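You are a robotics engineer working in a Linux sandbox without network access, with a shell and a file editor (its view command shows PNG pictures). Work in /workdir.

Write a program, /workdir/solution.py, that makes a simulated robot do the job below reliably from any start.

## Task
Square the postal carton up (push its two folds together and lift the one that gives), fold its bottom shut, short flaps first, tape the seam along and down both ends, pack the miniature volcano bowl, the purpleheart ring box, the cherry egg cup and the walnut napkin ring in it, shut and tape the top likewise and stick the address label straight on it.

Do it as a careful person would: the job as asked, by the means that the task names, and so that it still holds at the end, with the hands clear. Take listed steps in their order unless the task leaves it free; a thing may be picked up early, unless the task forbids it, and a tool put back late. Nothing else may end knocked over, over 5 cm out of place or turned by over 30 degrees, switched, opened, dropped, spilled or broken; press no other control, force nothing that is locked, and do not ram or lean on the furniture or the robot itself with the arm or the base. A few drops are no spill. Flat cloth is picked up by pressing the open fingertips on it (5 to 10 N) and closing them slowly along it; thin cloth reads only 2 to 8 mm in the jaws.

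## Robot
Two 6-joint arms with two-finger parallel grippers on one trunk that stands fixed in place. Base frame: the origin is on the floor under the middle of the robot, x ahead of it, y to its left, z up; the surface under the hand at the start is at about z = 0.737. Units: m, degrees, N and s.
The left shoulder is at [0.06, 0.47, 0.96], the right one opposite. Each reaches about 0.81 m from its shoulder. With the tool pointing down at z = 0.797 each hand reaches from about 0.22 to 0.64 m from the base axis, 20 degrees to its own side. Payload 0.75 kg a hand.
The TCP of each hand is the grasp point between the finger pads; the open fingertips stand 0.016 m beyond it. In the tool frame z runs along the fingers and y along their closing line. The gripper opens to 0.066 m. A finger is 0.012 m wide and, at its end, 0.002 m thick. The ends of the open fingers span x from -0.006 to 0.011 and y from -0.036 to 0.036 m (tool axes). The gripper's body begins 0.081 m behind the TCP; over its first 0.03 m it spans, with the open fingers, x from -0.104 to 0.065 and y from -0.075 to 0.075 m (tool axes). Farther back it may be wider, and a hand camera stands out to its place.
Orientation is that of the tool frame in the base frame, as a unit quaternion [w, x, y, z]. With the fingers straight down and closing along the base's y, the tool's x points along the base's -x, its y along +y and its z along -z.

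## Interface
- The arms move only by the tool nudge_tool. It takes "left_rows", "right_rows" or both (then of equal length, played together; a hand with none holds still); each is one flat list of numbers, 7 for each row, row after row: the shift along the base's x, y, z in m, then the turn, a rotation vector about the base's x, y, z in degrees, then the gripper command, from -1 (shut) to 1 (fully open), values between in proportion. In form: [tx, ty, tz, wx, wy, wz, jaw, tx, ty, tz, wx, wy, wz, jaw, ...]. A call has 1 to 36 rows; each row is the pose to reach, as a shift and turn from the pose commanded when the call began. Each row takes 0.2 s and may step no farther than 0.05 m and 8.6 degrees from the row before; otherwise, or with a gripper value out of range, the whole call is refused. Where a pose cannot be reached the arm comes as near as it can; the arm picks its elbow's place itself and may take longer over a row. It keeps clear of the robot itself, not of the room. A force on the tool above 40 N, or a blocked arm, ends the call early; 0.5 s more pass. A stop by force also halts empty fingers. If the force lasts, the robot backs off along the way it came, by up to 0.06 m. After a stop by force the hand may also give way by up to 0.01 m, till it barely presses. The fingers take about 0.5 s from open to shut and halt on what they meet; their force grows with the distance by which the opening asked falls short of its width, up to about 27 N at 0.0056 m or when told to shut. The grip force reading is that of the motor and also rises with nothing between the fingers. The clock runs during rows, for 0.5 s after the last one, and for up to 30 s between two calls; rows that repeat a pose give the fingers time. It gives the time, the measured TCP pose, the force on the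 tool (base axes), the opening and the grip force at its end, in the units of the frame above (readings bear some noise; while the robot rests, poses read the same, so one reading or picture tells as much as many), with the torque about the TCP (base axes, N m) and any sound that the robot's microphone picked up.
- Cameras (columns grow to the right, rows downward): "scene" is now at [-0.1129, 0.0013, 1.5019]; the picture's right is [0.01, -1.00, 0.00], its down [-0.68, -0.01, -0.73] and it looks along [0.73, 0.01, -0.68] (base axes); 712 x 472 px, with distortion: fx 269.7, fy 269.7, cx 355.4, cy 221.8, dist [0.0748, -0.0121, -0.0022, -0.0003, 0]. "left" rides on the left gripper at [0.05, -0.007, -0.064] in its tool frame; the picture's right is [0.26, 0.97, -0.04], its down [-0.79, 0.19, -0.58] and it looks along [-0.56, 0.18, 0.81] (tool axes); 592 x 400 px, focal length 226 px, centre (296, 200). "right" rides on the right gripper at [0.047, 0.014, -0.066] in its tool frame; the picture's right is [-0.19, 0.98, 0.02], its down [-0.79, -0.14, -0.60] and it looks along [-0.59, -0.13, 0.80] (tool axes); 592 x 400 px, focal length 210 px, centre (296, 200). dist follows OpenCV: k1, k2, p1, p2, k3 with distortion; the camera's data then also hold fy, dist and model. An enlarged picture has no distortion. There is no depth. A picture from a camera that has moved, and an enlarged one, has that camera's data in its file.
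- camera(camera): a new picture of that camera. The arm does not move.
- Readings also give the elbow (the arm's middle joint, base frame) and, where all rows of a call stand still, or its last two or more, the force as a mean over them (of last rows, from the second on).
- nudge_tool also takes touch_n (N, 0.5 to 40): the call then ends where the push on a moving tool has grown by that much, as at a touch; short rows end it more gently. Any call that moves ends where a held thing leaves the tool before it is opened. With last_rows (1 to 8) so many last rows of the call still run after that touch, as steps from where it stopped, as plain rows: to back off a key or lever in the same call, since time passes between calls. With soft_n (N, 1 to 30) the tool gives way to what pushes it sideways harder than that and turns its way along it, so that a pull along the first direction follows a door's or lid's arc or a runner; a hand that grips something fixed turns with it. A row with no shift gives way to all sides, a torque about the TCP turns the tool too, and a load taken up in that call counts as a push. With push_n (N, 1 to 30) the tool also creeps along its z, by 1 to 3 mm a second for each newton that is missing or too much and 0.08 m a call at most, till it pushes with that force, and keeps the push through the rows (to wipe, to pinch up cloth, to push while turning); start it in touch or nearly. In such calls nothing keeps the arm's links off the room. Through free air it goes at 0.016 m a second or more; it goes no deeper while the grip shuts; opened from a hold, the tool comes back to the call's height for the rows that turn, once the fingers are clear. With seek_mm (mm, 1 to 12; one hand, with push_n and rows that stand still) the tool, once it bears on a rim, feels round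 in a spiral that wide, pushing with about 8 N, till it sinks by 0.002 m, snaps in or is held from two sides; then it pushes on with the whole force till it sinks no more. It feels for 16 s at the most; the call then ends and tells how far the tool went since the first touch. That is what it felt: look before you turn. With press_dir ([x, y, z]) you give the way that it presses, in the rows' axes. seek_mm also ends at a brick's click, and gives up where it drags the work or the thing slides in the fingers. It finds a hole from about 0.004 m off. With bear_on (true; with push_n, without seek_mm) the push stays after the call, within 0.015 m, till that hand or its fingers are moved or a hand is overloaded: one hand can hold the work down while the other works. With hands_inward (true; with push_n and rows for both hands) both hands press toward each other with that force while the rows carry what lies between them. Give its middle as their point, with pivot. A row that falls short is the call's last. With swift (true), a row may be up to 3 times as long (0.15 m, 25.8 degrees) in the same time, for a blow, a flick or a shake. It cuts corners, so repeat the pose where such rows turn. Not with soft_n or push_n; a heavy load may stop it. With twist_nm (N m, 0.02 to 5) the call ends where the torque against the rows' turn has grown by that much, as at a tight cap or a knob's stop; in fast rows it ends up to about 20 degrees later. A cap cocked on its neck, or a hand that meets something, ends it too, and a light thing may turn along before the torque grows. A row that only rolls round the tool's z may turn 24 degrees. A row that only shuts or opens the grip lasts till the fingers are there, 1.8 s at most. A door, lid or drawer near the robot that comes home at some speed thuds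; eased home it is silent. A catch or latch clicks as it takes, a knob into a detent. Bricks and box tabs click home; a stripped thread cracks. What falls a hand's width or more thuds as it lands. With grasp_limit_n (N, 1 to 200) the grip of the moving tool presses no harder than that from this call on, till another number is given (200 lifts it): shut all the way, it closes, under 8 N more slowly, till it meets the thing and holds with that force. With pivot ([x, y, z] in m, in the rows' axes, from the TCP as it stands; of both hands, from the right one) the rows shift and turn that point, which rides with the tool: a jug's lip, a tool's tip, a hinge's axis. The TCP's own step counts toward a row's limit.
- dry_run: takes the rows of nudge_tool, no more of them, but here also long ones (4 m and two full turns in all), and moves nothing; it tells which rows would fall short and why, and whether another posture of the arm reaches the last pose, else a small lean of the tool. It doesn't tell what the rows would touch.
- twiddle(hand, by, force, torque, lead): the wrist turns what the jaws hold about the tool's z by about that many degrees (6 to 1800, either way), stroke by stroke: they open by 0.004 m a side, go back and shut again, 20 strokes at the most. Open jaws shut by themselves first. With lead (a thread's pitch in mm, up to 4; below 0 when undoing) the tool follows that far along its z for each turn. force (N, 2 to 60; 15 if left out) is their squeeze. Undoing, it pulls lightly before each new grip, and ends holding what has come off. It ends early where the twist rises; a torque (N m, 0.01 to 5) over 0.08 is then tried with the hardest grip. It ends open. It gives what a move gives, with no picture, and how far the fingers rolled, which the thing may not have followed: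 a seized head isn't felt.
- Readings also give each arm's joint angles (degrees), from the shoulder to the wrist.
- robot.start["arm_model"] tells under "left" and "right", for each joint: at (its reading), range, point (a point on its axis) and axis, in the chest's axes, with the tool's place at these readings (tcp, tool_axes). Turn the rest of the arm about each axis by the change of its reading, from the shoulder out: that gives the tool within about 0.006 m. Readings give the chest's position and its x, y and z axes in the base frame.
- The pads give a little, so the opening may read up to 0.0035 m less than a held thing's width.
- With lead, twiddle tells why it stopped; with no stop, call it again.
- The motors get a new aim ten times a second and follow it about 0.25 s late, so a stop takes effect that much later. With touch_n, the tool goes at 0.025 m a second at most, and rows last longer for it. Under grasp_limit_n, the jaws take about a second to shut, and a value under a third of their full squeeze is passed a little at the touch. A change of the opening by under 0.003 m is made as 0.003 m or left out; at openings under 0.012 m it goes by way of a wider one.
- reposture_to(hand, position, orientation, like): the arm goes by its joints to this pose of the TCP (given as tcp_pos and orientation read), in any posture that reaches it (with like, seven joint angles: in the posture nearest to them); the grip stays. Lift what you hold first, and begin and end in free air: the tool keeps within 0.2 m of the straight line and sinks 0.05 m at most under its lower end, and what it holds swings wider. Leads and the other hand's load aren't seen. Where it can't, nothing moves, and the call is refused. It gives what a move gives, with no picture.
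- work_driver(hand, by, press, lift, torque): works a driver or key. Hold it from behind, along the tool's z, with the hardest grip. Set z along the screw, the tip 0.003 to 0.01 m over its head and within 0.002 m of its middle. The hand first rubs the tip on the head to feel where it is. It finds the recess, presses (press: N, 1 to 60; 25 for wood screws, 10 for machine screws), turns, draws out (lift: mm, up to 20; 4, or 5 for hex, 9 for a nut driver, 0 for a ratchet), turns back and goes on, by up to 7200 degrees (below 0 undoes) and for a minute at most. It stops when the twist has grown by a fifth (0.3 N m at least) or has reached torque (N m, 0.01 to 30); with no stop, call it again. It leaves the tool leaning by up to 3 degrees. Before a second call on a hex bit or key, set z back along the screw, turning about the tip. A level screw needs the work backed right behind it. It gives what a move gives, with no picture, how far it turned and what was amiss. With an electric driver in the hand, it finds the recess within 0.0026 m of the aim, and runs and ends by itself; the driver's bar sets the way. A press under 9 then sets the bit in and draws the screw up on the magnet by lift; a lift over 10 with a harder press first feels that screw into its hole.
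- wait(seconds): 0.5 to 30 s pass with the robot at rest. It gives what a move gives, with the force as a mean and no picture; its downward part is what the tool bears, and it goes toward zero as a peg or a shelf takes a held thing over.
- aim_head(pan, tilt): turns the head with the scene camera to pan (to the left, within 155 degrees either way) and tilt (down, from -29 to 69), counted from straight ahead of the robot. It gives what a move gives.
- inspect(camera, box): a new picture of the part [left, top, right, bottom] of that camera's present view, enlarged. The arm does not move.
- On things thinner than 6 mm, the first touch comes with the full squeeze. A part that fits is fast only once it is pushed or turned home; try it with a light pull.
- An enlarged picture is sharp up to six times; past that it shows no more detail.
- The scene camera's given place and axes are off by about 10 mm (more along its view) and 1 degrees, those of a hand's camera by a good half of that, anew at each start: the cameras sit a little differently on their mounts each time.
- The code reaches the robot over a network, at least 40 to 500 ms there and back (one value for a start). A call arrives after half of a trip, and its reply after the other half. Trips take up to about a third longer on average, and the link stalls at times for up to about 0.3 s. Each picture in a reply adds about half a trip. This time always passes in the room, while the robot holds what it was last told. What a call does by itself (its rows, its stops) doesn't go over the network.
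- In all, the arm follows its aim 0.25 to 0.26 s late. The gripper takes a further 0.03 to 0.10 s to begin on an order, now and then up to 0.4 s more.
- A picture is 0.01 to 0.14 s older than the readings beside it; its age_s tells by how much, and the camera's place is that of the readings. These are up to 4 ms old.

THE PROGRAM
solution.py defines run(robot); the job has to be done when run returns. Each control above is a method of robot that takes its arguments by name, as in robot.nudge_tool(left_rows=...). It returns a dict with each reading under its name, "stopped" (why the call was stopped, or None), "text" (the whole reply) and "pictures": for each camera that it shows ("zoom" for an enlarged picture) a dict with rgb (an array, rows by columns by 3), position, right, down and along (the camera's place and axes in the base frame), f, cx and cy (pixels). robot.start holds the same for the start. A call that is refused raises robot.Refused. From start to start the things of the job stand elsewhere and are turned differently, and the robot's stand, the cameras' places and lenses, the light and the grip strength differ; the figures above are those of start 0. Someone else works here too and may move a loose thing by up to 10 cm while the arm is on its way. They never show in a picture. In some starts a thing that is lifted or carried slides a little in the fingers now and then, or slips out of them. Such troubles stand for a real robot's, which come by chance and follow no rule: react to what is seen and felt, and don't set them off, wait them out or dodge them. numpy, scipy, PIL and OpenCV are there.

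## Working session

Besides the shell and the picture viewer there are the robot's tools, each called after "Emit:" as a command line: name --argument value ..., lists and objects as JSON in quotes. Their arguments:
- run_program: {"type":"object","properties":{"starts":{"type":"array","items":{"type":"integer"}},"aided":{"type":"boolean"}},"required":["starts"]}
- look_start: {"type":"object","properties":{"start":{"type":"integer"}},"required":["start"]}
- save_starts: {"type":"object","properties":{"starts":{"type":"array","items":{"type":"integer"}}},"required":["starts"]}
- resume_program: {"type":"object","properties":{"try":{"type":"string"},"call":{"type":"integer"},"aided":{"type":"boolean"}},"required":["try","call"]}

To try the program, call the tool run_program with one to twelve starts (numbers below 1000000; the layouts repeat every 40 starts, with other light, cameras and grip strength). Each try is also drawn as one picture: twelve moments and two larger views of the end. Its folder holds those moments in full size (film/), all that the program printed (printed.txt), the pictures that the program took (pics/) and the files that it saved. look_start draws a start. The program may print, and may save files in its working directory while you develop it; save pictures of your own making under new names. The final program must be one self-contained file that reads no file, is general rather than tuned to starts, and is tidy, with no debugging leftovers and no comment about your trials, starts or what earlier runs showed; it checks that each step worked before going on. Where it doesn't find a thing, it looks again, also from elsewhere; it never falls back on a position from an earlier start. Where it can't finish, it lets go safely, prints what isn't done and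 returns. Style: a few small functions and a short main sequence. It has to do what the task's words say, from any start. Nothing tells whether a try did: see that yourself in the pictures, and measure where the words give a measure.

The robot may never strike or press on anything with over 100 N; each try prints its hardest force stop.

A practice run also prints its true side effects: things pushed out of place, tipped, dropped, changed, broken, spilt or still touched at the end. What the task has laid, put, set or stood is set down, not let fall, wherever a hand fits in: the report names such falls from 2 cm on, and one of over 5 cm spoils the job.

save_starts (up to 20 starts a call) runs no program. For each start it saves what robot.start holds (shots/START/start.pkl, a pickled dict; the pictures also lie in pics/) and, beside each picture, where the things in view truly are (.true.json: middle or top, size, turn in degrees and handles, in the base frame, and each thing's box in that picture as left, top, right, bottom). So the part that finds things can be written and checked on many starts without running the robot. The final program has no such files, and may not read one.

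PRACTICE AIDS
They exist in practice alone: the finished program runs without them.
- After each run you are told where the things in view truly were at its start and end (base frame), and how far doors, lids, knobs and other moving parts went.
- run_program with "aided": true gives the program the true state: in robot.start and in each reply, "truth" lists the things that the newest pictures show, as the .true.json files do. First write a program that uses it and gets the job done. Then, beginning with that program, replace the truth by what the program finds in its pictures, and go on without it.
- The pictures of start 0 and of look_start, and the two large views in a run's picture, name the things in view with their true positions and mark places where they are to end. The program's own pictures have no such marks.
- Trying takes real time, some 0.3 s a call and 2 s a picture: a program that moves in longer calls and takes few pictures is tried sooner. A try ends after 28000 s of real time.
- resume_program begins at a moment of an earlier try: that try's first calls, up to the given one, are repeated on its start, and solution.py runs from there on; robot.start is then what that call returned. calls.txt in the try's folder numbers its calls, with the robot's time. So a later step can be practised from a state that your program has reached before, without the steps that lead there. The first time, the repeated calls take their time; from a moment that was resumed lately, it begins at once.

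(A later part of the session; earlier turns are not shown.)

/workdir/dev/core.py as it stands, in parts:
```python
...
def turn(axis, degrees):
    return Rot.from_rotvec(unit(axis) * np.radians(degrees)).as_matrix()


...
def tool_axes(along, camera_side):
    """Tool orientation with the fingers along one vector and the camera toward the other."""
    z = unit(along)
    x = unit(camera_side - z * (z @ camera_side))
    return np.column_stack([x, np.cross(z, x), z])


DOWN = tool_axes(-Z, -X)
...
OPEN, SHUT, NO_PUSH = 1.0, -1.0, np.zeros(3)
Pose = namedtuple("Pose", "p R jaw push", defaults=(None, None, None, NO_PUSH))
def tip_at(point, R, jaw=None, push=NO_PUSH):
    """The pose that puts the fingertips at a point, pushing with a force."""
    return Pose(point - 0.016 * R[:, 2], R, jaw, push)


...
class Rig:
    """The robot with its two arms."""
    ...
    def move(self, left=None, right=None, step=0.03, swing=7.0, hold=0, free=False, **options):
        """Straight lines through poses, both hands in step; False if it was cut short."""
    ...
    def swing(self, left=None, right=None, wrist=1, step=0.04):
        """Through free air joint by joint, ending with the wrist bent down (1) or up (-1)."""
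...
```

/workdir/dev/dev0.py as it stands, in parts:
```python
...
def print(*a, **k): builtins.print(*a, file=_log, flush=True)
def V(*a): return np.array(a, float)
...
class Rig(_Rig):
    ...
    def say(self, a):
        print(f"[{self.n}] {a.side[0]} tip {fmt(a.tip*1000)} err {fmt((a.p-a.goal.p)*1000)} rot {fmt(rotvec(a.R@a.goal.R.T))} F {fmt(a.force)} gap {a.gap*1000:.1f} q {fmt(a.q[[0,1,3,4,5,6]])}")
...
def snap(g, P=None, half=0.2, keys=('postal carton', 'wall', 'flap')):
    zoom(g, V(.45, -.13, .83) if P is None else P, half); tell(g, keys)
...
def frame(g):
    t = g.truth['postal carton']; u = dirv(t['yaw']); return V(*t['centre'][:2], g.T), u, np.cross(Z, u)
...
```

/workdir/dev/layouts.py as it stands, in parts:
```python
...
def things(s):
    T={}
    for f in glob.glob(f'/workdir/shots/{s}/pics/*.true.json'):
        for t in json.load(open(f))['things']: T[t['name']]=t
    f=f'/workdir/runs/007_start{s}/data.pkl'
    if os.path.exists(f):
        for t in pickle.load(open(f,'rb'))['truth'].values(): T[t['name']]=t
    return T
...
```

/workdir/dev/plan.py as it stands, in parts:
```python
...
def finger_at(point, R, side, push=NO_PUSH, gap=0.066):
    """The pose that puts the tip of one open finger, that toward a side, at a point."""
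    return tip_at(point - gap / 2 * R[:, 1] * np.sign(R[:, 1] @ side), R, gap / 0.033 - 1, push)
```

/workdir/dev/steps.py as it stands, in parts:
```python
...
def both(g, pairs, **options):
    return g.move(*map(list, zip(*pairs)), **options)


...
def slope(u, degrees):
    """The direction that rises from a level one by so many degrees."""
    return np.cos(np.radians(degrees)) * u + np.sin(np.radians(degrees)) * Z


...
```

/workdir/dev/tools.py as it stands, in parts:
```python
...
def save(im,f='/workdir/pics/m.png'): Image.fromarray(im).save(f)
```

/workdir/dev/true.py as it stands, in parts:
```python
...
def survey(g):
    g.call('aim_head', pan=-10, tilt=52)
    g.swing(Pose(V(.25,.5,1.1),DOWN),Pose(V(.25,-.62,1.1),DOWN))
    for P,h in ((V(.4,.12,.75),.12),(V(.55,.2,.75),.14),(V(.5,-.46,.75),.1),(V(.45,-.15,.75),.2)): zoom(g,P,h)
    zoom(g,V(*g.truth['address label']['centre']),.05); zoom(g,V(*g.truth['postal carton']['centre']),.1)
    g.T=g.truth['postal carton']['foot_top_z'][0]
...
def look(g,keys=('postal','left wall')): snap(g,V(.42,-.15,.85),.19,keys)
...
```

```bash
cd /workdir/dev; cat > /tmp/a.py <<'E'
import sys; sys.path.insert(0,'/workdir/dev')
from layouts import *
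for s in range(20,30):
    T=things(s); o=[]
    for n,t in T.items():
        if n=='postal carton' or any(k in n for k in('bowl','ring','cup','gun','address')): o.append(f"{n.split()[-1]} {t['centre'][0]:.2f},{t['centre'][1]:.2f}"+(f" y{t.get('yaw'):.0f}" if n.split()[-1] in('carton','gun','label') else '')+(f" tilt{t['tilt']}" if t.get('tilt') else ''))
    print(s,' | '.join(sorted(o)))
from PIL import Image
W=Image.new('RGB',(1600,3*220))
for i,s in enumerate(range(20,30)):
    im=Image.open(f'/workdir/shots/{s}/pics/000_scene.png').crop((170,135,570,355)).point(lambda v:int(255*(v/255)**.7)); W.paste(im,(i%4*400,i//4*220))
W.save('/workdir/pics/m.png')
E
python3 /tmp/a.py
```

```text
20 bowl 0.31,0.11 | box 0.32,0.00 | cup 0.41,0.14 | label 0.58,0.06 y-90 | ring 0.43,0.06
21 bowl 0.43,0.10 | box 0.46,0.17 | cup 0.35,0.10 | label 0.61,0.15 y-106 | ring 0.49,0.11
22 bowl 0.28,0.13 | box 0.46,0.04 | carton 0.43,-0.08 y-89 | cup 0.46,0.19 | label 0.54,0.12 y-89 | ring 0.32,0.06
23 bowl 0.31,0.20 | box 0.37,0.11 | carton 0.46,-0.09 y-92 | cup 0.40,0.18 | label 0.56,0.13 y-82 | ring 0.44,0.10
24 bowl 0.30,0.19 | box 0.41,0.09 | carton 0.42,-0.08 y-86 | cup 0.39,0.17 | label 0.53,0.13 y-86 | ring 0.32,0.06
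25 bowl 0.30,0.23 | box 0.40,0.20 | carton 0.38,0.01 y-80 | cup 0.26,0.13 | label 0.52,0.23 y-99 | ring 0.36,0.26
26 bowl 0.46,-0.02 | box 0.40,0.10 | carton 0.37,-0.20 y-97 | cup 0.31,0.03 | label 0.58,0.00 y-122 | ring 0.34,0.10
27 bowl 0.35,0.11 | box 0.43,0.04 | cup 0.30,0.24 | label 0.58,0.12 y-111 | ring 0.40,0.22
28 bowl 0.28,0.17 | box 0.65,0.10 | carton 0.38,-0.02 y-87 | cup 0.36,0.21 | label 0.56,0.24 y-112 | ring 0.40,0.28
29 bowl 0.30,0.05 | box 0.30,-0.04 | carton 0.38,-0.20 y-66 | cup 0.43,0.00 | label 0.55,0.01 y-98 | ring 0.45,0.08
```

View /workdir/pics/m.png

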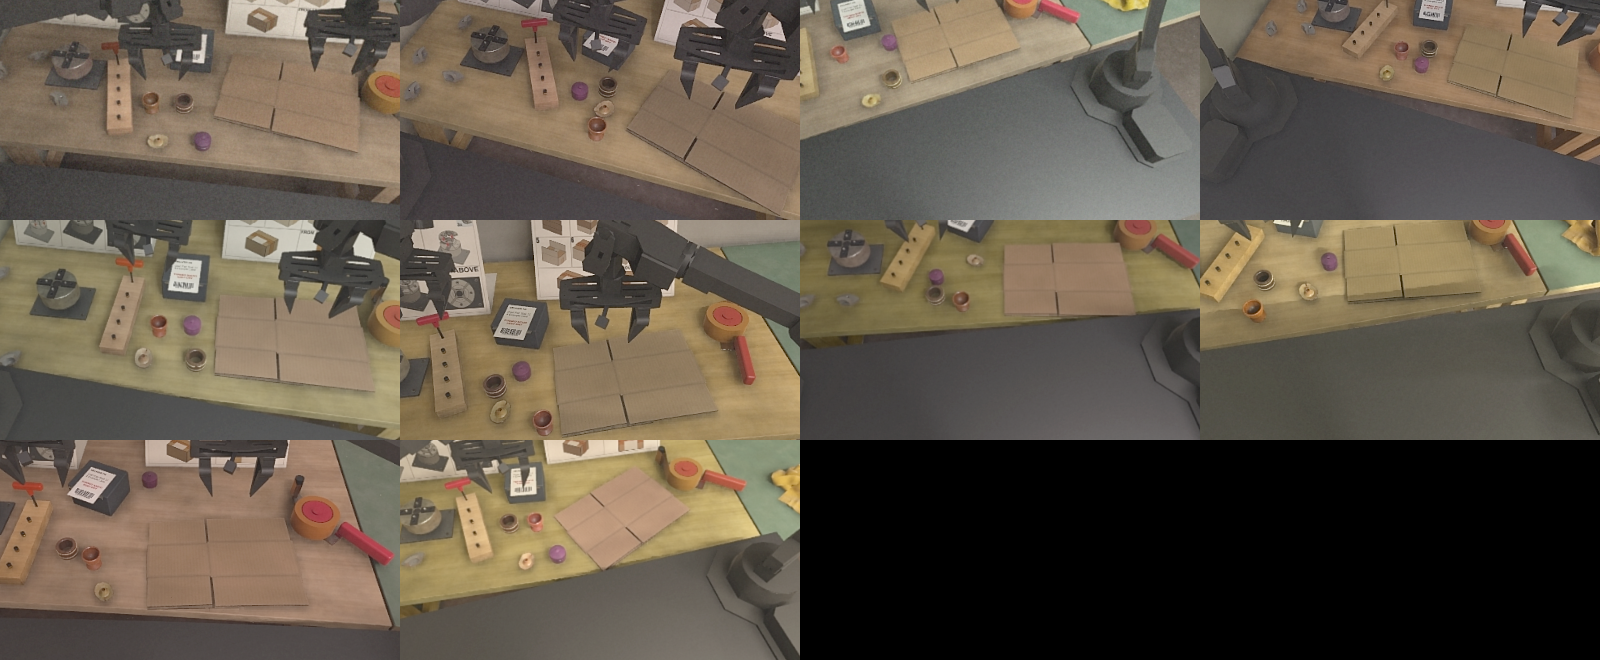

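```bash
cd /workdir/dev
cat > e5.py <<'E'
def corner_axes(u,way,psi,ly,s):
    y=slope(turn(Z,way*psi)@u,ly); f=turn(Z,way*(psi-90))@u; w=np.cross(f,y)*way
    k=np.sin(np.radians(s))/w[2]; x=f*np.sqrt(1-k*k)+k*w; z=np.cross(x,y); z*=-np.sign(z[2])
    return tool_axes(z,-x)
def run(robot):
  try:
    g=Rig(robot); g.verbose=False; survey(g); T=g.T; K=('postal','left wall')
    g.swing(Pose(V(.4,.1,.9),DOWN),Pose(V(.4,-.3,.9),DOWN))
    for way,psi,ly,s,ff,dn in ((-1,60,25,15,.6,3),(1,60,25,15,.6,3),(-1,60,25,20,.9,3),(-1,45,25,15,.3,2),(-1,60,25,10,.6,5)):
        c,u,v=frame(g); R=corner_axes(u,way,psi,ly,s); print('trial',way,psi,ly,s,ff,dn)
        def P(a=2,F=0,out=0,z=0,down=(dn,0)):
            a=np.radians(a); C=c+.105*u+.15*(np.cos(a)*u+np.sin(a)*Z)+.004*Z
            return (finger_at(c-(.113+z/10)*u+(z+.002)*Z,R,-Z,ff*max(F-3,0)*u-down[0]*Z),tip_at(C+(.008+out)*u+(z-.008)*Z,tool_axes(-Z,u),0,-F*u-down[1]*Z))
        g.swing(*P(z=.08,out=.01,down=(0,0))); both(g,[P(z=.02,out=.01,down=(0,0))],free=True)
        both(g,[P(out=.01,down=(dn,1)),P(down=(dn,1)),P(2,7,down=(dn,1))],step=.008); g.say(g.left); g.say(g.right)
        for a,F in ((8,12),(8,18),(8,24)):
            both(g,[P(a,F)],step=.008,hold=1); snap(g,c-.08*u,.08,K); g.say(g.left); g.say(g.right)
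            if g.truth.get('left wall',{}).get('now',0)>5: break
        both(g,[P(2,5),P(out=.005)],step=.008); both(g,[P(z=.08,out=.008,down=(0,0))])
    c,u,v=frame(g); m=c+.075*u+.011*Z; g.swing(Pose(V(.35,.2,.95),DOWN),tip_at(m+.04*Z,DOWN,OPEN))
    g.move(right=[tip_at(m,DOWN,OPEN,-5*Z)],step=.008); look(g); g.say(g.right)
    g.move(right=[tip_at(m+.04*X,DOWN,OPEN,-5*Z+2*X)],step=.008); look(g); g.say(g.right)
    g.move(right=[tip_at(m+.04*X,turn(Z,30)@DOWN,OPEN,-5*Z)],step=.008); look(g); g.say(g.right)
    g.move(right=[tip_at(m+.1*Z,DOWN,OPEN)])
  except Exception: print(traceback.format_exc())
E
./mk.sh core.py plan.py dev0.py true.py steps.py e5.py; for s in 10 19 23; do python3 mock.py $s; done; head -12 /tmp/log.txt; tail -3 /tmp/log.txt
```

```text
mock done
mock done
mock done
trial -1 60 25 15 0.6 3
[13] l tip 442 13 762 err 0 0 0 rot -0 -0 -0 F -0 0 0 gap 66.0 q 40 58 55 33 63 -32
[13] r tip 455 -349 747 err 0 0 0 rot -0 0 0 F -0 0 -0 gap 33.0 q 17 32 105 0 43 -71
  T 15 postal carton [0.464, -0.086, 0.748] yaw -92.0 tilt 0
[15] l tip 442 13 762 err 0 0 0 rot -0 -0 -0 F -0 0 0 gap 66.0 q 40 58 55 33 63 -32
[15] r tip 455 -347 763 err 0 0 0 rot -0 0 0 F -0 0 -0 gap 33.0 q 17 30 105 -0 45 -71
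  T 17 postal carton [0.464, -0.086, 0.748] yaw -92.0 tilt 0
[17] l tip 442 13 762 err 0 0 0 rot -0 -0 -0 F -0 0 0 gap 66.0 q 40 58 55 33 63 -32
[17] r tip 455 -347 763 err 0 0 0 rot -0 0 0 F -0 0 -0 gap 33.0 q 17 30 105 -0 45 -71
  T 19 postal carton [0.464, -0.086, 0.748] yaw -92.0 tilt 0
[19] l tip 442 13 762 err 0 0 0 rot -0 -0 -0 F -0 0 0 gap 66.0 q 40 58 55 33 63 -32
[19] r tip 455 -347 763 err 0 0 0 rot -0 0 0 F -0 0 -0 gap 33.0 q 17 30 105 -0 45 -71
[70] r tip 501 -161 757 err 0 0 0 rot 0 0 0 F -0 0 -0 gap 66.0 q 35 50 66 -0 64 35
  T 72 postal carton [0.464, -0.086, 0.748] yaw -92.0 tilt 0
[72] r tip 501 -161 757 err 0 0 0 rot -0 -0 -0 F -0 0 -0 gap 66.0 q 35 50 66 -0 64 5
```

Emit:
run_program --starts '[10,19,25]' --aided true

```text
start 10: the program ran to its end; ended at 105 s after 67 calls; force stops 0; side effects: none; picture: runs/047_start10/film.png
truly, at the start (base frame, m): postal carton middle [0.42, -0.167, 0.749], turned -79.0 degrees; miniature volcano bowl middle [0.344, 0.145, 0.757], turned -107.0 degrees; postal carton inside top [0.376, -0.176, 0.825], turned -79.0 degrees; purpleheart ring box middle [0.396, 0.031, 0.768], turned -119.0 degrees; cherry egg cup middle [0.475, 0.034, 0.768], turned 121.0 degrees; walnut napkin ring middle [0.454, 0.161, 0.763], turned 3.0 degrees; address label middle [0.601, 0.083, 0.822], turned -102.0 degrees; postal carton left bottom flap middle [0.331, -0.154, 0.755], turned to 0.0 degrees (shut 90.0, open 0.0); postal carton front bottom flap middle [0.333, -0.184, 0.749], turned to 0.0 degrees (shut 90.0, open 0.0); postal carton left wall middle [0.414, -0.138, 0.755], turned to 2.0 degrees (shut 90.0, open 0.0); postal carton back bottom flap middle [0.361, -0.331, 0.758],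 turned to 0.0 degrees (shut 90.0, open 0.0); screw rack middle [0.518, 0.252, 0.765], turned -111.0 degrees; postal carton back wall middle [0.449, -0.314, 0.758], turned to 178.0 degrees (shut 90.0, open 0.0); red hex key middle [0.611, 0.215, 0.804], turned -111.0 degrees; postal carton left top flap middle [0.498, -0.122, 0.755], turned to 0.0 degrees (shut 90.0, open 0.0); postal carton front top flap middle [0.507, -0.15, 0.749], turned to 0.0 degrees (shut 90.0, open 0.0)
truly, at the end (base frame, m): postal carton middle [0.477, -0.133, 0.749], turned -77.0 degrees; miniature volcano bowl middle [0.344, 0.145, 0.757], turned -107.0 degrees; postal carton inside top [0.434, -0.143, 0.825], turned -77.0 degrees; purpleheart ring box middle [0.396, 0.031, 0.768], turned -119.0 degrees; cherry egg cup middle [0.475, 0.034, 0.768], turned 121.0 degrees; walnut napkin ring middle [0.454, 0.161, 0.763], turned 3.0 degrees; address label middle [0.601, 0.083, 0.822], turned -102.0 degrees; postal carton front bottom flap middle [0.391, -0.152, 0.749], turned to 0.1 degrees (shut 90.0, open 0.0); postal carton back bottom flap middle [0.424, -0.299, 0.758], turned to 0.0 degrees (shut 90.0, open 0.0); postal carton back wall middle [0.511, -0.279, 0.758], turned to 178.0 degrees (shut 90.0, open 0.0); postal carton left bottom flap middle [0.388, -0.122, 0.755], turned to 0.0 degrees (shut 90.0, open 0.0); postal carton left wall middle [0.471, -0.103, 0.755], turned to 2.0 degrees (shut 90.0, open 0.0); postal carton right bottom flap middle [0.435, -0.327, 0.751], turned to 0.0 degrees (shut 90.0, open 0.0); postal carton front top flap middle [0.564, -0.113, 0.749], turned to 0.0 degrees (shut 90.0, open 0.0); postal carton back top flap middle [0.597, -0.259, 0.758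], turned to 0.0 degrees (shut 90.0, open 0.0); postal carton left top flap middle [0.554, -0.085, 0.755], turned to 0.0 degrees (shut 90.0, open 0.0)
truly, parts that move: postal carton left bottom flap turns from 90 (shut) to 0 (open) degrees: 0 at the start, 0 to 0 on the way, 0 at the end; postal carton front bottom flap turns from 90 (shut) to 0 (open) degrees: 0 at the start, 0 to 0.1 on the way, 0.1 at the end; postal carton left wall turns from 90 (shut) to 0 (open) degrees: 2 at the start, 2 to 8.2 on the way, 2 at the end; postal carton back bottom flap turns from 90 (shut) to 0 (open) degrees: 0 at the start, 0 to 0 on the way, 0 at the end; postal carton back wall turns from 90 (shut) to 0 (open) degrees: 178 at the start, 171.8 to 178 on the way, 178 at the end; postal carton left top flap turns from 90 (shut) to 0 (open) degrees: 0 at the start, 0 to 0 on the way, 0 at the end; postal carton front top flap turns from 90 (shut) to 0 (open) degrees: 0 at the start, 0 to 0 on the way, 0 at the end; postal carton back top flap turns from 90 (shut) to 0 (open) degrees: 0 at the start, 0 to 0 on the way, 0 at the end

start 19: the program ran to its end; ended at 116 s after 73 calls; force stops 0; side effects: none; picture: runs/047_start19/film.png
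truly, at the start (base frame, m): postal carton middle [0.342, -0.149, 0.735], turned -85.0 degrees; miniature volcano bowl middle [0.485, 0.081, 0.744], turned -26.0 degrees; postal carton inside top [0.297, -0.152, 0.812], turned -85.0 degrees; purpleheart ring box middle [0.366, 0.071, 0.756], turned -64.0 degrees; cherry egg cup middle [0.294, 0.213, 0.754], turned 171.0 degrees; walnut napkin ring middle [0.43, 0.027, 0.749], turned 172.0 degrees; address label middle [0.578, 0.01, 0.809], turned -115.0 degrees; jaw screw middle [0.377, 0.201, 0.767], turned -168.0 degrees; postal carton back wall middle [0.355, -0.298, 0.744], turned to 178.0 degrees (shut 90.0, open 0.0); postal carton back bottom flap middle [0.267, -0.306, 0.744], turned to 0.0 degrees (shut 90.0, open 0.0); red hex key middle [0.564, 0.242, 0.79], turned -78.0 degrees; postal carton back top flap middle [0.444, -0.29, 0.744], turned to 0.0 degrees (shut 90.0, open 0.0); screw rack middle [0.466, 0.221, 0.752], turned -78.0 degrees; postal carton left wall middle [0.339, -0.118, 0.742], turned to 2.0 degrees (shut 90.0, open 0.0); postal carton front bottom flap middle [0.253, -0.156, 0.735], turned to 0.0 degrees (shut 90.0, open 0.0); postal carton front top flap middle [0.43, -0.141, 0.735], turned to 0.0 degrees (shut 90.0, open 0.0)
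truly, at the end (base frame, m): postal carton middle [0.353, -0.119, 0.735], turned -75.0 degrees; miniature volcano bowl middle [0.485, 0.081, 0.744], turned -26.0 degrees; postal carton inside top [0.31, -0.131, 0.812], turned -75.0 degrees; purpleheart ring box middle [0.366, 0.071, 0.756], turned -64.0 degrees; cherry egg cup middle [0.294, 0.213, 0.754], turned 171.0 degrees; walnut napkin ring middle [0.429, 0.04, 0.749], turned 177.0 degrees; address label middle [0.578, 0.01, 0.809], turned -115.0 degrees; postal carton back wall middle [0.393, -0.263, 0.744], turned to 178.0 degrees (shut 90.0, open 0.0); postal carton left wall middle [0.345, -0.09, 0.742], turned to 2.0 degrees (shut 90.0, open 0.0); postal carton front bottom flap middle [0.267, -0.143, 0.735], turned to 0.0 degrees (shut 90.0, open 0.0); postal carton back bottom flap middle [0.307, -0.287, 0.744], turned to 0.0 degrees (shut 90.0, open 0.0); postal carton left bottom flap middle [0.263, -0.113, 0.742], turned to 0.0 degrees (shut 90.0, open 0.0); postal carton front top flap middle [0.439, -0.095, 0.735], turned to 0.1 degrees (shut 90.0, open 0.0); jaw screw middle [0.377, 0.201, 0.767], turned -168.0 degrees; postal carton back top flap middle [0.478, -0.24, 0.744], turned to 0.0 degrees (shut 90.0, open 0.0); postal carton left top flap middle [0.427, -0.067, 0.742], turned to -0.0 degrees (shut 90.0, open 0.0)
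truly, parts that move: postal carton back wall turns from 90 (shut) to 0 (open) degrees: 178 at the start, 170.9 to 178 on the way, 178 at the end; postal carton back bottom flap turns from 90 (shut) to 0 (open) degrees: 0 at the start, 0 to 0 on the way, 0 at the end; postal carton back top flap turns from 90 (shut) to 0 (open) degrees: 0 at the start, 0 to 0 on the way, 0 at the end; postal carton left wall turns from 90 (shut) to 0 (open) degrees: 2 at the start, 2 to 9.1 on the way, 2 at the end; postal carton front bottom flap turns from 90 (shut) to 0 (open) degrees: 0 at the start, 0 to 0 on the way, 0 at the end; postal carton front top flap turns from 90 (shut) to 0 (open) degrees: 0 at the start, 0 to 0.1 on the way, 0.1 at the end; postal carton left top flap turns from 90 (shut) to 0 (open) degrees: 0 at the start, 0 to 0 on the way, -0 at the end; postal carton left bottom flap turns from 90 (shut) to 0 (open) degrees: 0 at the start, 0 to 0 on the way, 0 at the end

start 25: the program ran to its end; ended at 90 s after 65 calls; force stops 0; side effects: none; picture: runs/047_start25/film.png
truly, at the start (base frame, m): postal carton middle [0.381, 0.011, 0.75], turned -80.0 degrees; miniature volcano bowl middle [0.296, 0.233, 0.758], turned 178.0 degrees; postal carton inside top [0.337, 0.003, 0.827], turned -80.0 degrees; purpleheart ring box middle [0.404, 0.201, 0.768], turned -165.0 degrees; cherry egg cup middle [0.262, 0.13, 0.769], turned -73.0 degrees; walnut napkin ring middle [0.36, 0.257, 0.765], turned -106.0 degrees; address label middle [0.517, 0.225, 0.823], turned -99.0 degrees; jaw screw middle [0.325, 0.348, 0.782], turned -158.0 degrees; jaw screw middle [0.367, 0.365, 0.782], turned -158.0 degrees; postal carton left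 bottom flap middle [0.293, 0.026, 0.756], turned to 0.0 degrees (shut 90.0, open 0.0); postal carton front bottom flap middle [0.294, -0.005, 0.75], turned to 0.0 degrees (shut 90.0, open 0.0); jaw screw middle [0.41, 0.382, 0.782], turned -158.0 degrees; red hex key middle [0.503, 0.419, 0.805], turned -68.0 degrees; postal carton left wall middle [0.376, 0.04, 0.756], turned to 2.0 degrees (shut 90.0, open 0.0); jaw screw middle [0.453, 0.399, 0.782], turned -158.0 degrees; screw rack middle [0.41, 0.382, 0.767], turned -68.0 degrees
truly, at the end (base frame, m): postal carton middle [0.397, 0.046, 0.75], turned -63.0 degrees; miniature volcano bowl middle [0.296, 0.233, 0.758], turned 178.0 degrees; postal carton inside top [0.357, 0.026, 0.827], turned -63.0 degrees; purpleheart ring box middle [0.404, 0.201, 0.768], turned -165.0 degrees; cherry egg cup middle [0.256, 0.151, 0.769], turned -71.0 degrees; walnut napkin ring middle [0.36, 0.257, 0.765], turned -106.0 degrees; address label middle [0.517, 0.225, 0.823], turned -99.0 degrees; postal carton front bottom flap middle [0.318, 0.006, 0.75], turned to 0.3 degrees (shut 90.0, open 0.0); postal carton left wall middle [0.383, 0.073, 0.756], turned to 2.0 degrees (shut 90.0, open 0.0); postal carton left bottom flap middle [0.308, 0.034, 0.756], turned to 0.0 degrees (shut 90.0, open 0.0); postal carton back wall middle [0.466, -0.087, 0.759], turned to 178.0 degrees (shut 90.0, open 0.0); postal carton back bottom flap middle [0.387, -0.128, 0.759], turned to 0.0 degrees (shut 90.0, open 0.0); postal carton front top flap middle [0.476, 0.087, 0.75], turned to 0.0 degrees (shut 90.0, open 0.0); postal carton left top flap middle [0.459, 0.112, 0.756], turned to 0.0 degrees (shut 90.0, open 0.0); postal carton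 back top flap middle [0.545, -0.046, 0.759], turned to 0.0 degrees (shut 90.0, open 0.0); jaw screw middle [0.325, 0.348, 0.782], turned -158.0 degrees
truly, parts that move: postal carton left bottom flap turns from 90 (shut) to 0 (open) degrees: 0 at the start, 0 to 0 on the way, 0 at the end; postal carton front bottom flap turns from 90 (shut) to 0 (open) degrees: 0 at the start, 0 to 0.3 on the way, 0.3 at the end; postal carton left wall turns from 90 (shut) to 0 (open) degrees: 2 at the start, 2 to 8.2 on the way, 2 at the end; postal carton left top flap turns from 90 (shut) to 0 (open) degrees: 0 at the start, 0 to 0 on the way, 0 at the end; postal carton front top flap turns from 90 (shut) to 0 (open) degrees: 0 at the start, 0 to 0 on the way, 0 at the end; postal carton back wall turns from 90 (shut) to 0 (open) degrees: 178 at the start, 171.8 to 178 on the way, 178 at the end; postal carton back bottom flap turns from 90 (shut) to 0 (open) degrees: 0 at the start, 0 to 0 on the way, 0 at the end; postal carton back top flap turns from 90 (shut) to 0 (open) degrees: 0 at the start, 0 to 0 on the way, 0 at the end
```

```bash
cd /workdir; for d in runs/046_*; do echo == $d; grep -v '^\[.* r tip' $d/log.txt | sed -e 's/ gap.*//' -e 's/postal carton//' -e 's/ rot .* F / F /' | cut -c1-110 | paste -sd' ' | sed 's/trial/\ntrial/g'; done
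```

```text
== runs/046_*
grep: runs/046_*/log.txt: No such file or directory
```

```bash
cd /workdir; for d in runs/047_*; do echo == $d; grep -v '^\[.* r tip' $d/log.txt | sed -e 's/ gap.*//' -e 's/postal carton.* yaw//' -e 's/ rot .* F / F /' -e 's/.*err/e/' -e 's/  T [0-9]*/|/' | cut -c1-110 | paste -sd' ' | sed 's/trial/\ntrial/g'; tail -9 $d/log.txt | cut -c1-100; done
```

```text
== runs/047_start10

trial -1 60 25 15 0.6 3 e 1 -1 1 F -3 10 9 | lw:2  -80.0 tilt 2 e 1 -1 1 F -9 17 7 | lw:6  -80.0 tilt 0 e 1 -1 1 F -4 15 10 
trial 1 60 25 15 0.6 3 e -0 1 -0 F -5 9 9 | lw:2  -80.0 tilt 2 e -0 1 -0 F -3 9 7 | lw:2  -80.0 tilt 2 e -1 1 0 F -2 13 6 | lw:7  -80.0 tilt 0 e -1 1 0 F -2 16 6 
trial -1 60 25 20 0.9 3 e 0 0 2 F -7 14 11 | lw:2  -80.0 tilt 2 e 1 -0 2 F -2 13 10 | lw:8  -80.0 tilt 0 e 1 -0 2 F -6 20 5 
trial -1 45 25 15 0.3 2 e 1 0 1 F -6 9 4 | lw:2  -80.0 tilt 2 e 1 0 1 F -4 9 5 | lw:2  -80.0 tilt 3 e 2 1 1 F -5 13 6 | lw:8  -81.0 tilt 0 e 3 2 1 F -6 17 8 
trial -1 60 25 10 0.6 5 e 1 1 0 F 1 4 12 | lw:2  -83.0 tilt 2 e 3 1 0 F -6 14 10 | lw:8  -83.0 tilt 0 e 5 2 0 F 3 9 10 | lw:2  -83.0 tilt 0 | lw:2  -82.0 tilt 0 | lw:2  -77.0 tilt 0
  T 57 lw:8 postal carton [0.431, -0.135, 0.749] yaw -83.0 tilt 0
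[57] l tip 388 -48 763 err 5 2 0 rot 0 -0 1 F 3 9 10 gap 65.9 q 49 59 53 29 60 -12
[57] r tip 459 -394 763 err -5 8 -1 rot 0 1 1 F 3 -18 -2 gap 33.0 q 11 29 106 0 45 -89
  T 62 lw:2 postal carton [0.432, -0.135, 0.749] yaw -83.0 tilt 0
[62] r tip 438 -212 761 err -3 -2 3 rot -1 1 -0 F -3 -3 14 gap 65.9 q 34 37 92 -0 52 35
  T 64 lw:2 postal carton [0.473, -0.131, 0.749] yaw -82.0 tilt 0
[64] r tip 480 -207 761 err -1 3 3 rot -0 0 0 F -8 -3 11 gap 65.9 q 32 42 81 -0 57 32
  T 66 lw:2 postal carton [0.479, -0.131, 0.749] yaw -77.0 tilt 0
[66] r tip 480 -207 760 err -1 3 2 rot -0 0 -1 F -7 -2 14 gap 65.7 q 32 42 81 -0 57 3
== runs/047_start19

trial -1 60 25 15 0.6 3 e 1 1 1 F -6 11 10 | lw:2  -85.0 tilt 2 e 1 0 2 F -2 11 7 | lw:2  -85.0 tilt 2 e 1 -0 2 F -2 12 5 | lw:8  -85.0 tilt 0 e 2 -0 2 F -4 20 7 
trial 1 60 25 15 0.6 3 e -0 1 4 F -6 13 13 | lw:2  -84.0 tilt 2 e -0 -1 4 F -4 12 9 | lw:2  -84.0 tilt 2 e -0 -2 4 F -2 14 8 | lw:2  -84.0 tilt 2 e -0 -2 4 F -2 17 9 
trial -1 60 25 20 0.9 3 e 1 -2 3 F -3 7 8 | lw:2  -83.0 tilt 2 e 0 -2 3 F -2 12 5 | lw:2  -83.0 tilt 3 e 0 -2 3 F -4 18 4 | lw:9  -83.0 tilt 0 e -0 -2 3 F -4 21 0 
trial -1 45 25 15 0.3 2 e 0 0 2 F -6 11 10 | lw:2  -82.0 tilt 2 e 1 -0 2 F -4 12 11 | lw:2  -82.0 tilt 2 e 1 -0 2 F -6 13 10 | lw:8  -82.0 tilt 0 e 1 -0 2 F -5 16 9 
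trial -1 60 25 10 0.6 5 e -2 2 0 F -7 15 14 | lw:2  -80.0 tilt 2 e 2 0 0 F -2 10 10 | lw:2  -80.0 tilt 3 e 2 0 0 F -2 12 8 | lw:9  -80.0 tilt 0 e 2 0 0 F -4 18 9 | lw:2  -80.0 tilt 0 | lw:2  -79.0 tilt 0 | lw:2  -75.0 tilt 0
  T 63 lw:9 postal carton [0.328, -0.111, 0.735] yaw -80.0 tilt 0
[63] l tip 299 -24 749 err 2 0 0 rot 0 0 1 F -4 18 9 gap 65.9 q 55 46 81 35 45 -18
[63] r tip 374 -368 751 err 1 9 1 rot 1 -0 -0 F 5 -18 0 gap 33.0 q 18 21 126 1 32 -81
  T 68 lw:2 postal carton [0.328, -0.113, 0.735] yaw -80.0 tilt 0
[68] r tip 339 -188 748 err -2 -1 4 rot -0 0 -0 F -5 -7 21 gap 65.3 q 45 30 109 0 41 45
  T 70 lw:2 postal carton [0.369, -0.106, 0.735] yaw -79.0 tilt 0
[70] r tip 381 -181 748 err -1 5 4 rot 1 -0 0 F -7 -2 12 gap 65.9 q 42 34 101 1 44 41
  T 72 lw:2 postal carton [0.358, -0.115, 0.735] yaw -75.0 tilt 0
[72] r tip 387 -181 748 err 5 5 4 rot 1 -1 -1 F 0 2 10 gap 65.9 q 41 34 100 0 44 12
== runs/047_start25

trial -1 60 25 15 0.6 3 e 0 1 2 F -6 10 14 | lw:2  -80.0 tilt 2 e 0 1 2 F -8 15 14 | lw:8  -79.0 tilt 0 e 0 1 2 F -8 18 13 
trial 1 60 25 15 0.6 3   !! limit 22 left 41 sing 9 44 29 0 115 38 9 -105 e -1 2 2 F -8 14 18   !! limit 23 left 41 sing 9 44 29 0 115 38 9 -105 | lw:2  -79.0 tilt 2 e -2 2 2 F -9 16 15   !! limit 25 left 41 sing 9 44 29 0 115 38 9 -105 | lw:2  -79.0 tilt 2 e -2 2 2 F -10 19 16   !! limit 27 left 41 sing 9 44 29 0 115 38 9 -105 | lw:7  -79.0 tilt 0 e -2 1 3 F -10 26 17   !! limit 29 left 41 sing 9 44 29 0 115 38 9 -105 
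trial -1 60 25 20 0.9 3 e -0 2 3 F -11 15 17 | lw:2  -79.0 tilt 2 e -0 1 3 F -10 19 17 | lw:8  -79.0 tilt 0 e 1 0 3 F -11 21 13 
trial -1 45 25 15 0.3 2 e -1 1 2 F -8 13 16 | lw:2  -78.0 tilt 2 e -1 1 2 F -8 13 16 | lw:8  -78.0 tilt 0 e -0 1 2 F -8 17 17 
trial -1 60 25 10 0.6 5 e 3 0 1 F -3 8 11 | lw:3  -77.0 tilt 2 e 3 0 1 F -4 13 12 | lw:8  -77.0 tilt 0 e 3 0 1 F -7 18 12 | lw:2  -77.0 tilt 0 | lw:2  -68.0 tilt 0 | lw:2  -61.0 tilt 0
  T 55 lw:8 postal carton [0.368, 0.05, 0.75] yaw -77.0 tilt 0
[55] l tip 332 135 765 err 3 0 1 rot -0 -0 0 F -7 18 12 gap 66.0 q 38 30 110 44 40 -41
[55] r tip 425 -206 765 err -3 6 -0 rot 0 0 -0 F 5 -17 -2 gap 33.0 q 36 35 95 0 50 -66
  T 60 lw:2 postal carton [0.369, 0.049, 0.75] yaw -77.0 tilt 0
[60] r tip 382 -27 762 err -3 -2 3 rot -1 1 0 F -4 -6 16 gap 66.0 q 54 53 59 0 69 54
  T 62 lw:2 postal carton [0.394, 0.052, 0.75] yaw -68.0 tilt 0
[62] r tip 423 -22 762 err -2 2 3 rot 0 0 0 F -10 -5 11 gap 66.0 q 51 60 46 0 75 51
  T 64 lw:2 postal carton [0.399, 0.05, 0.75] yaw -61.0 tilt 0
[64] r tip 424 -21 762 err -2 3 3 rot -0 0 -0 F -5 -3 11 gap 66.0 q 51 60 45 0 75 21
```

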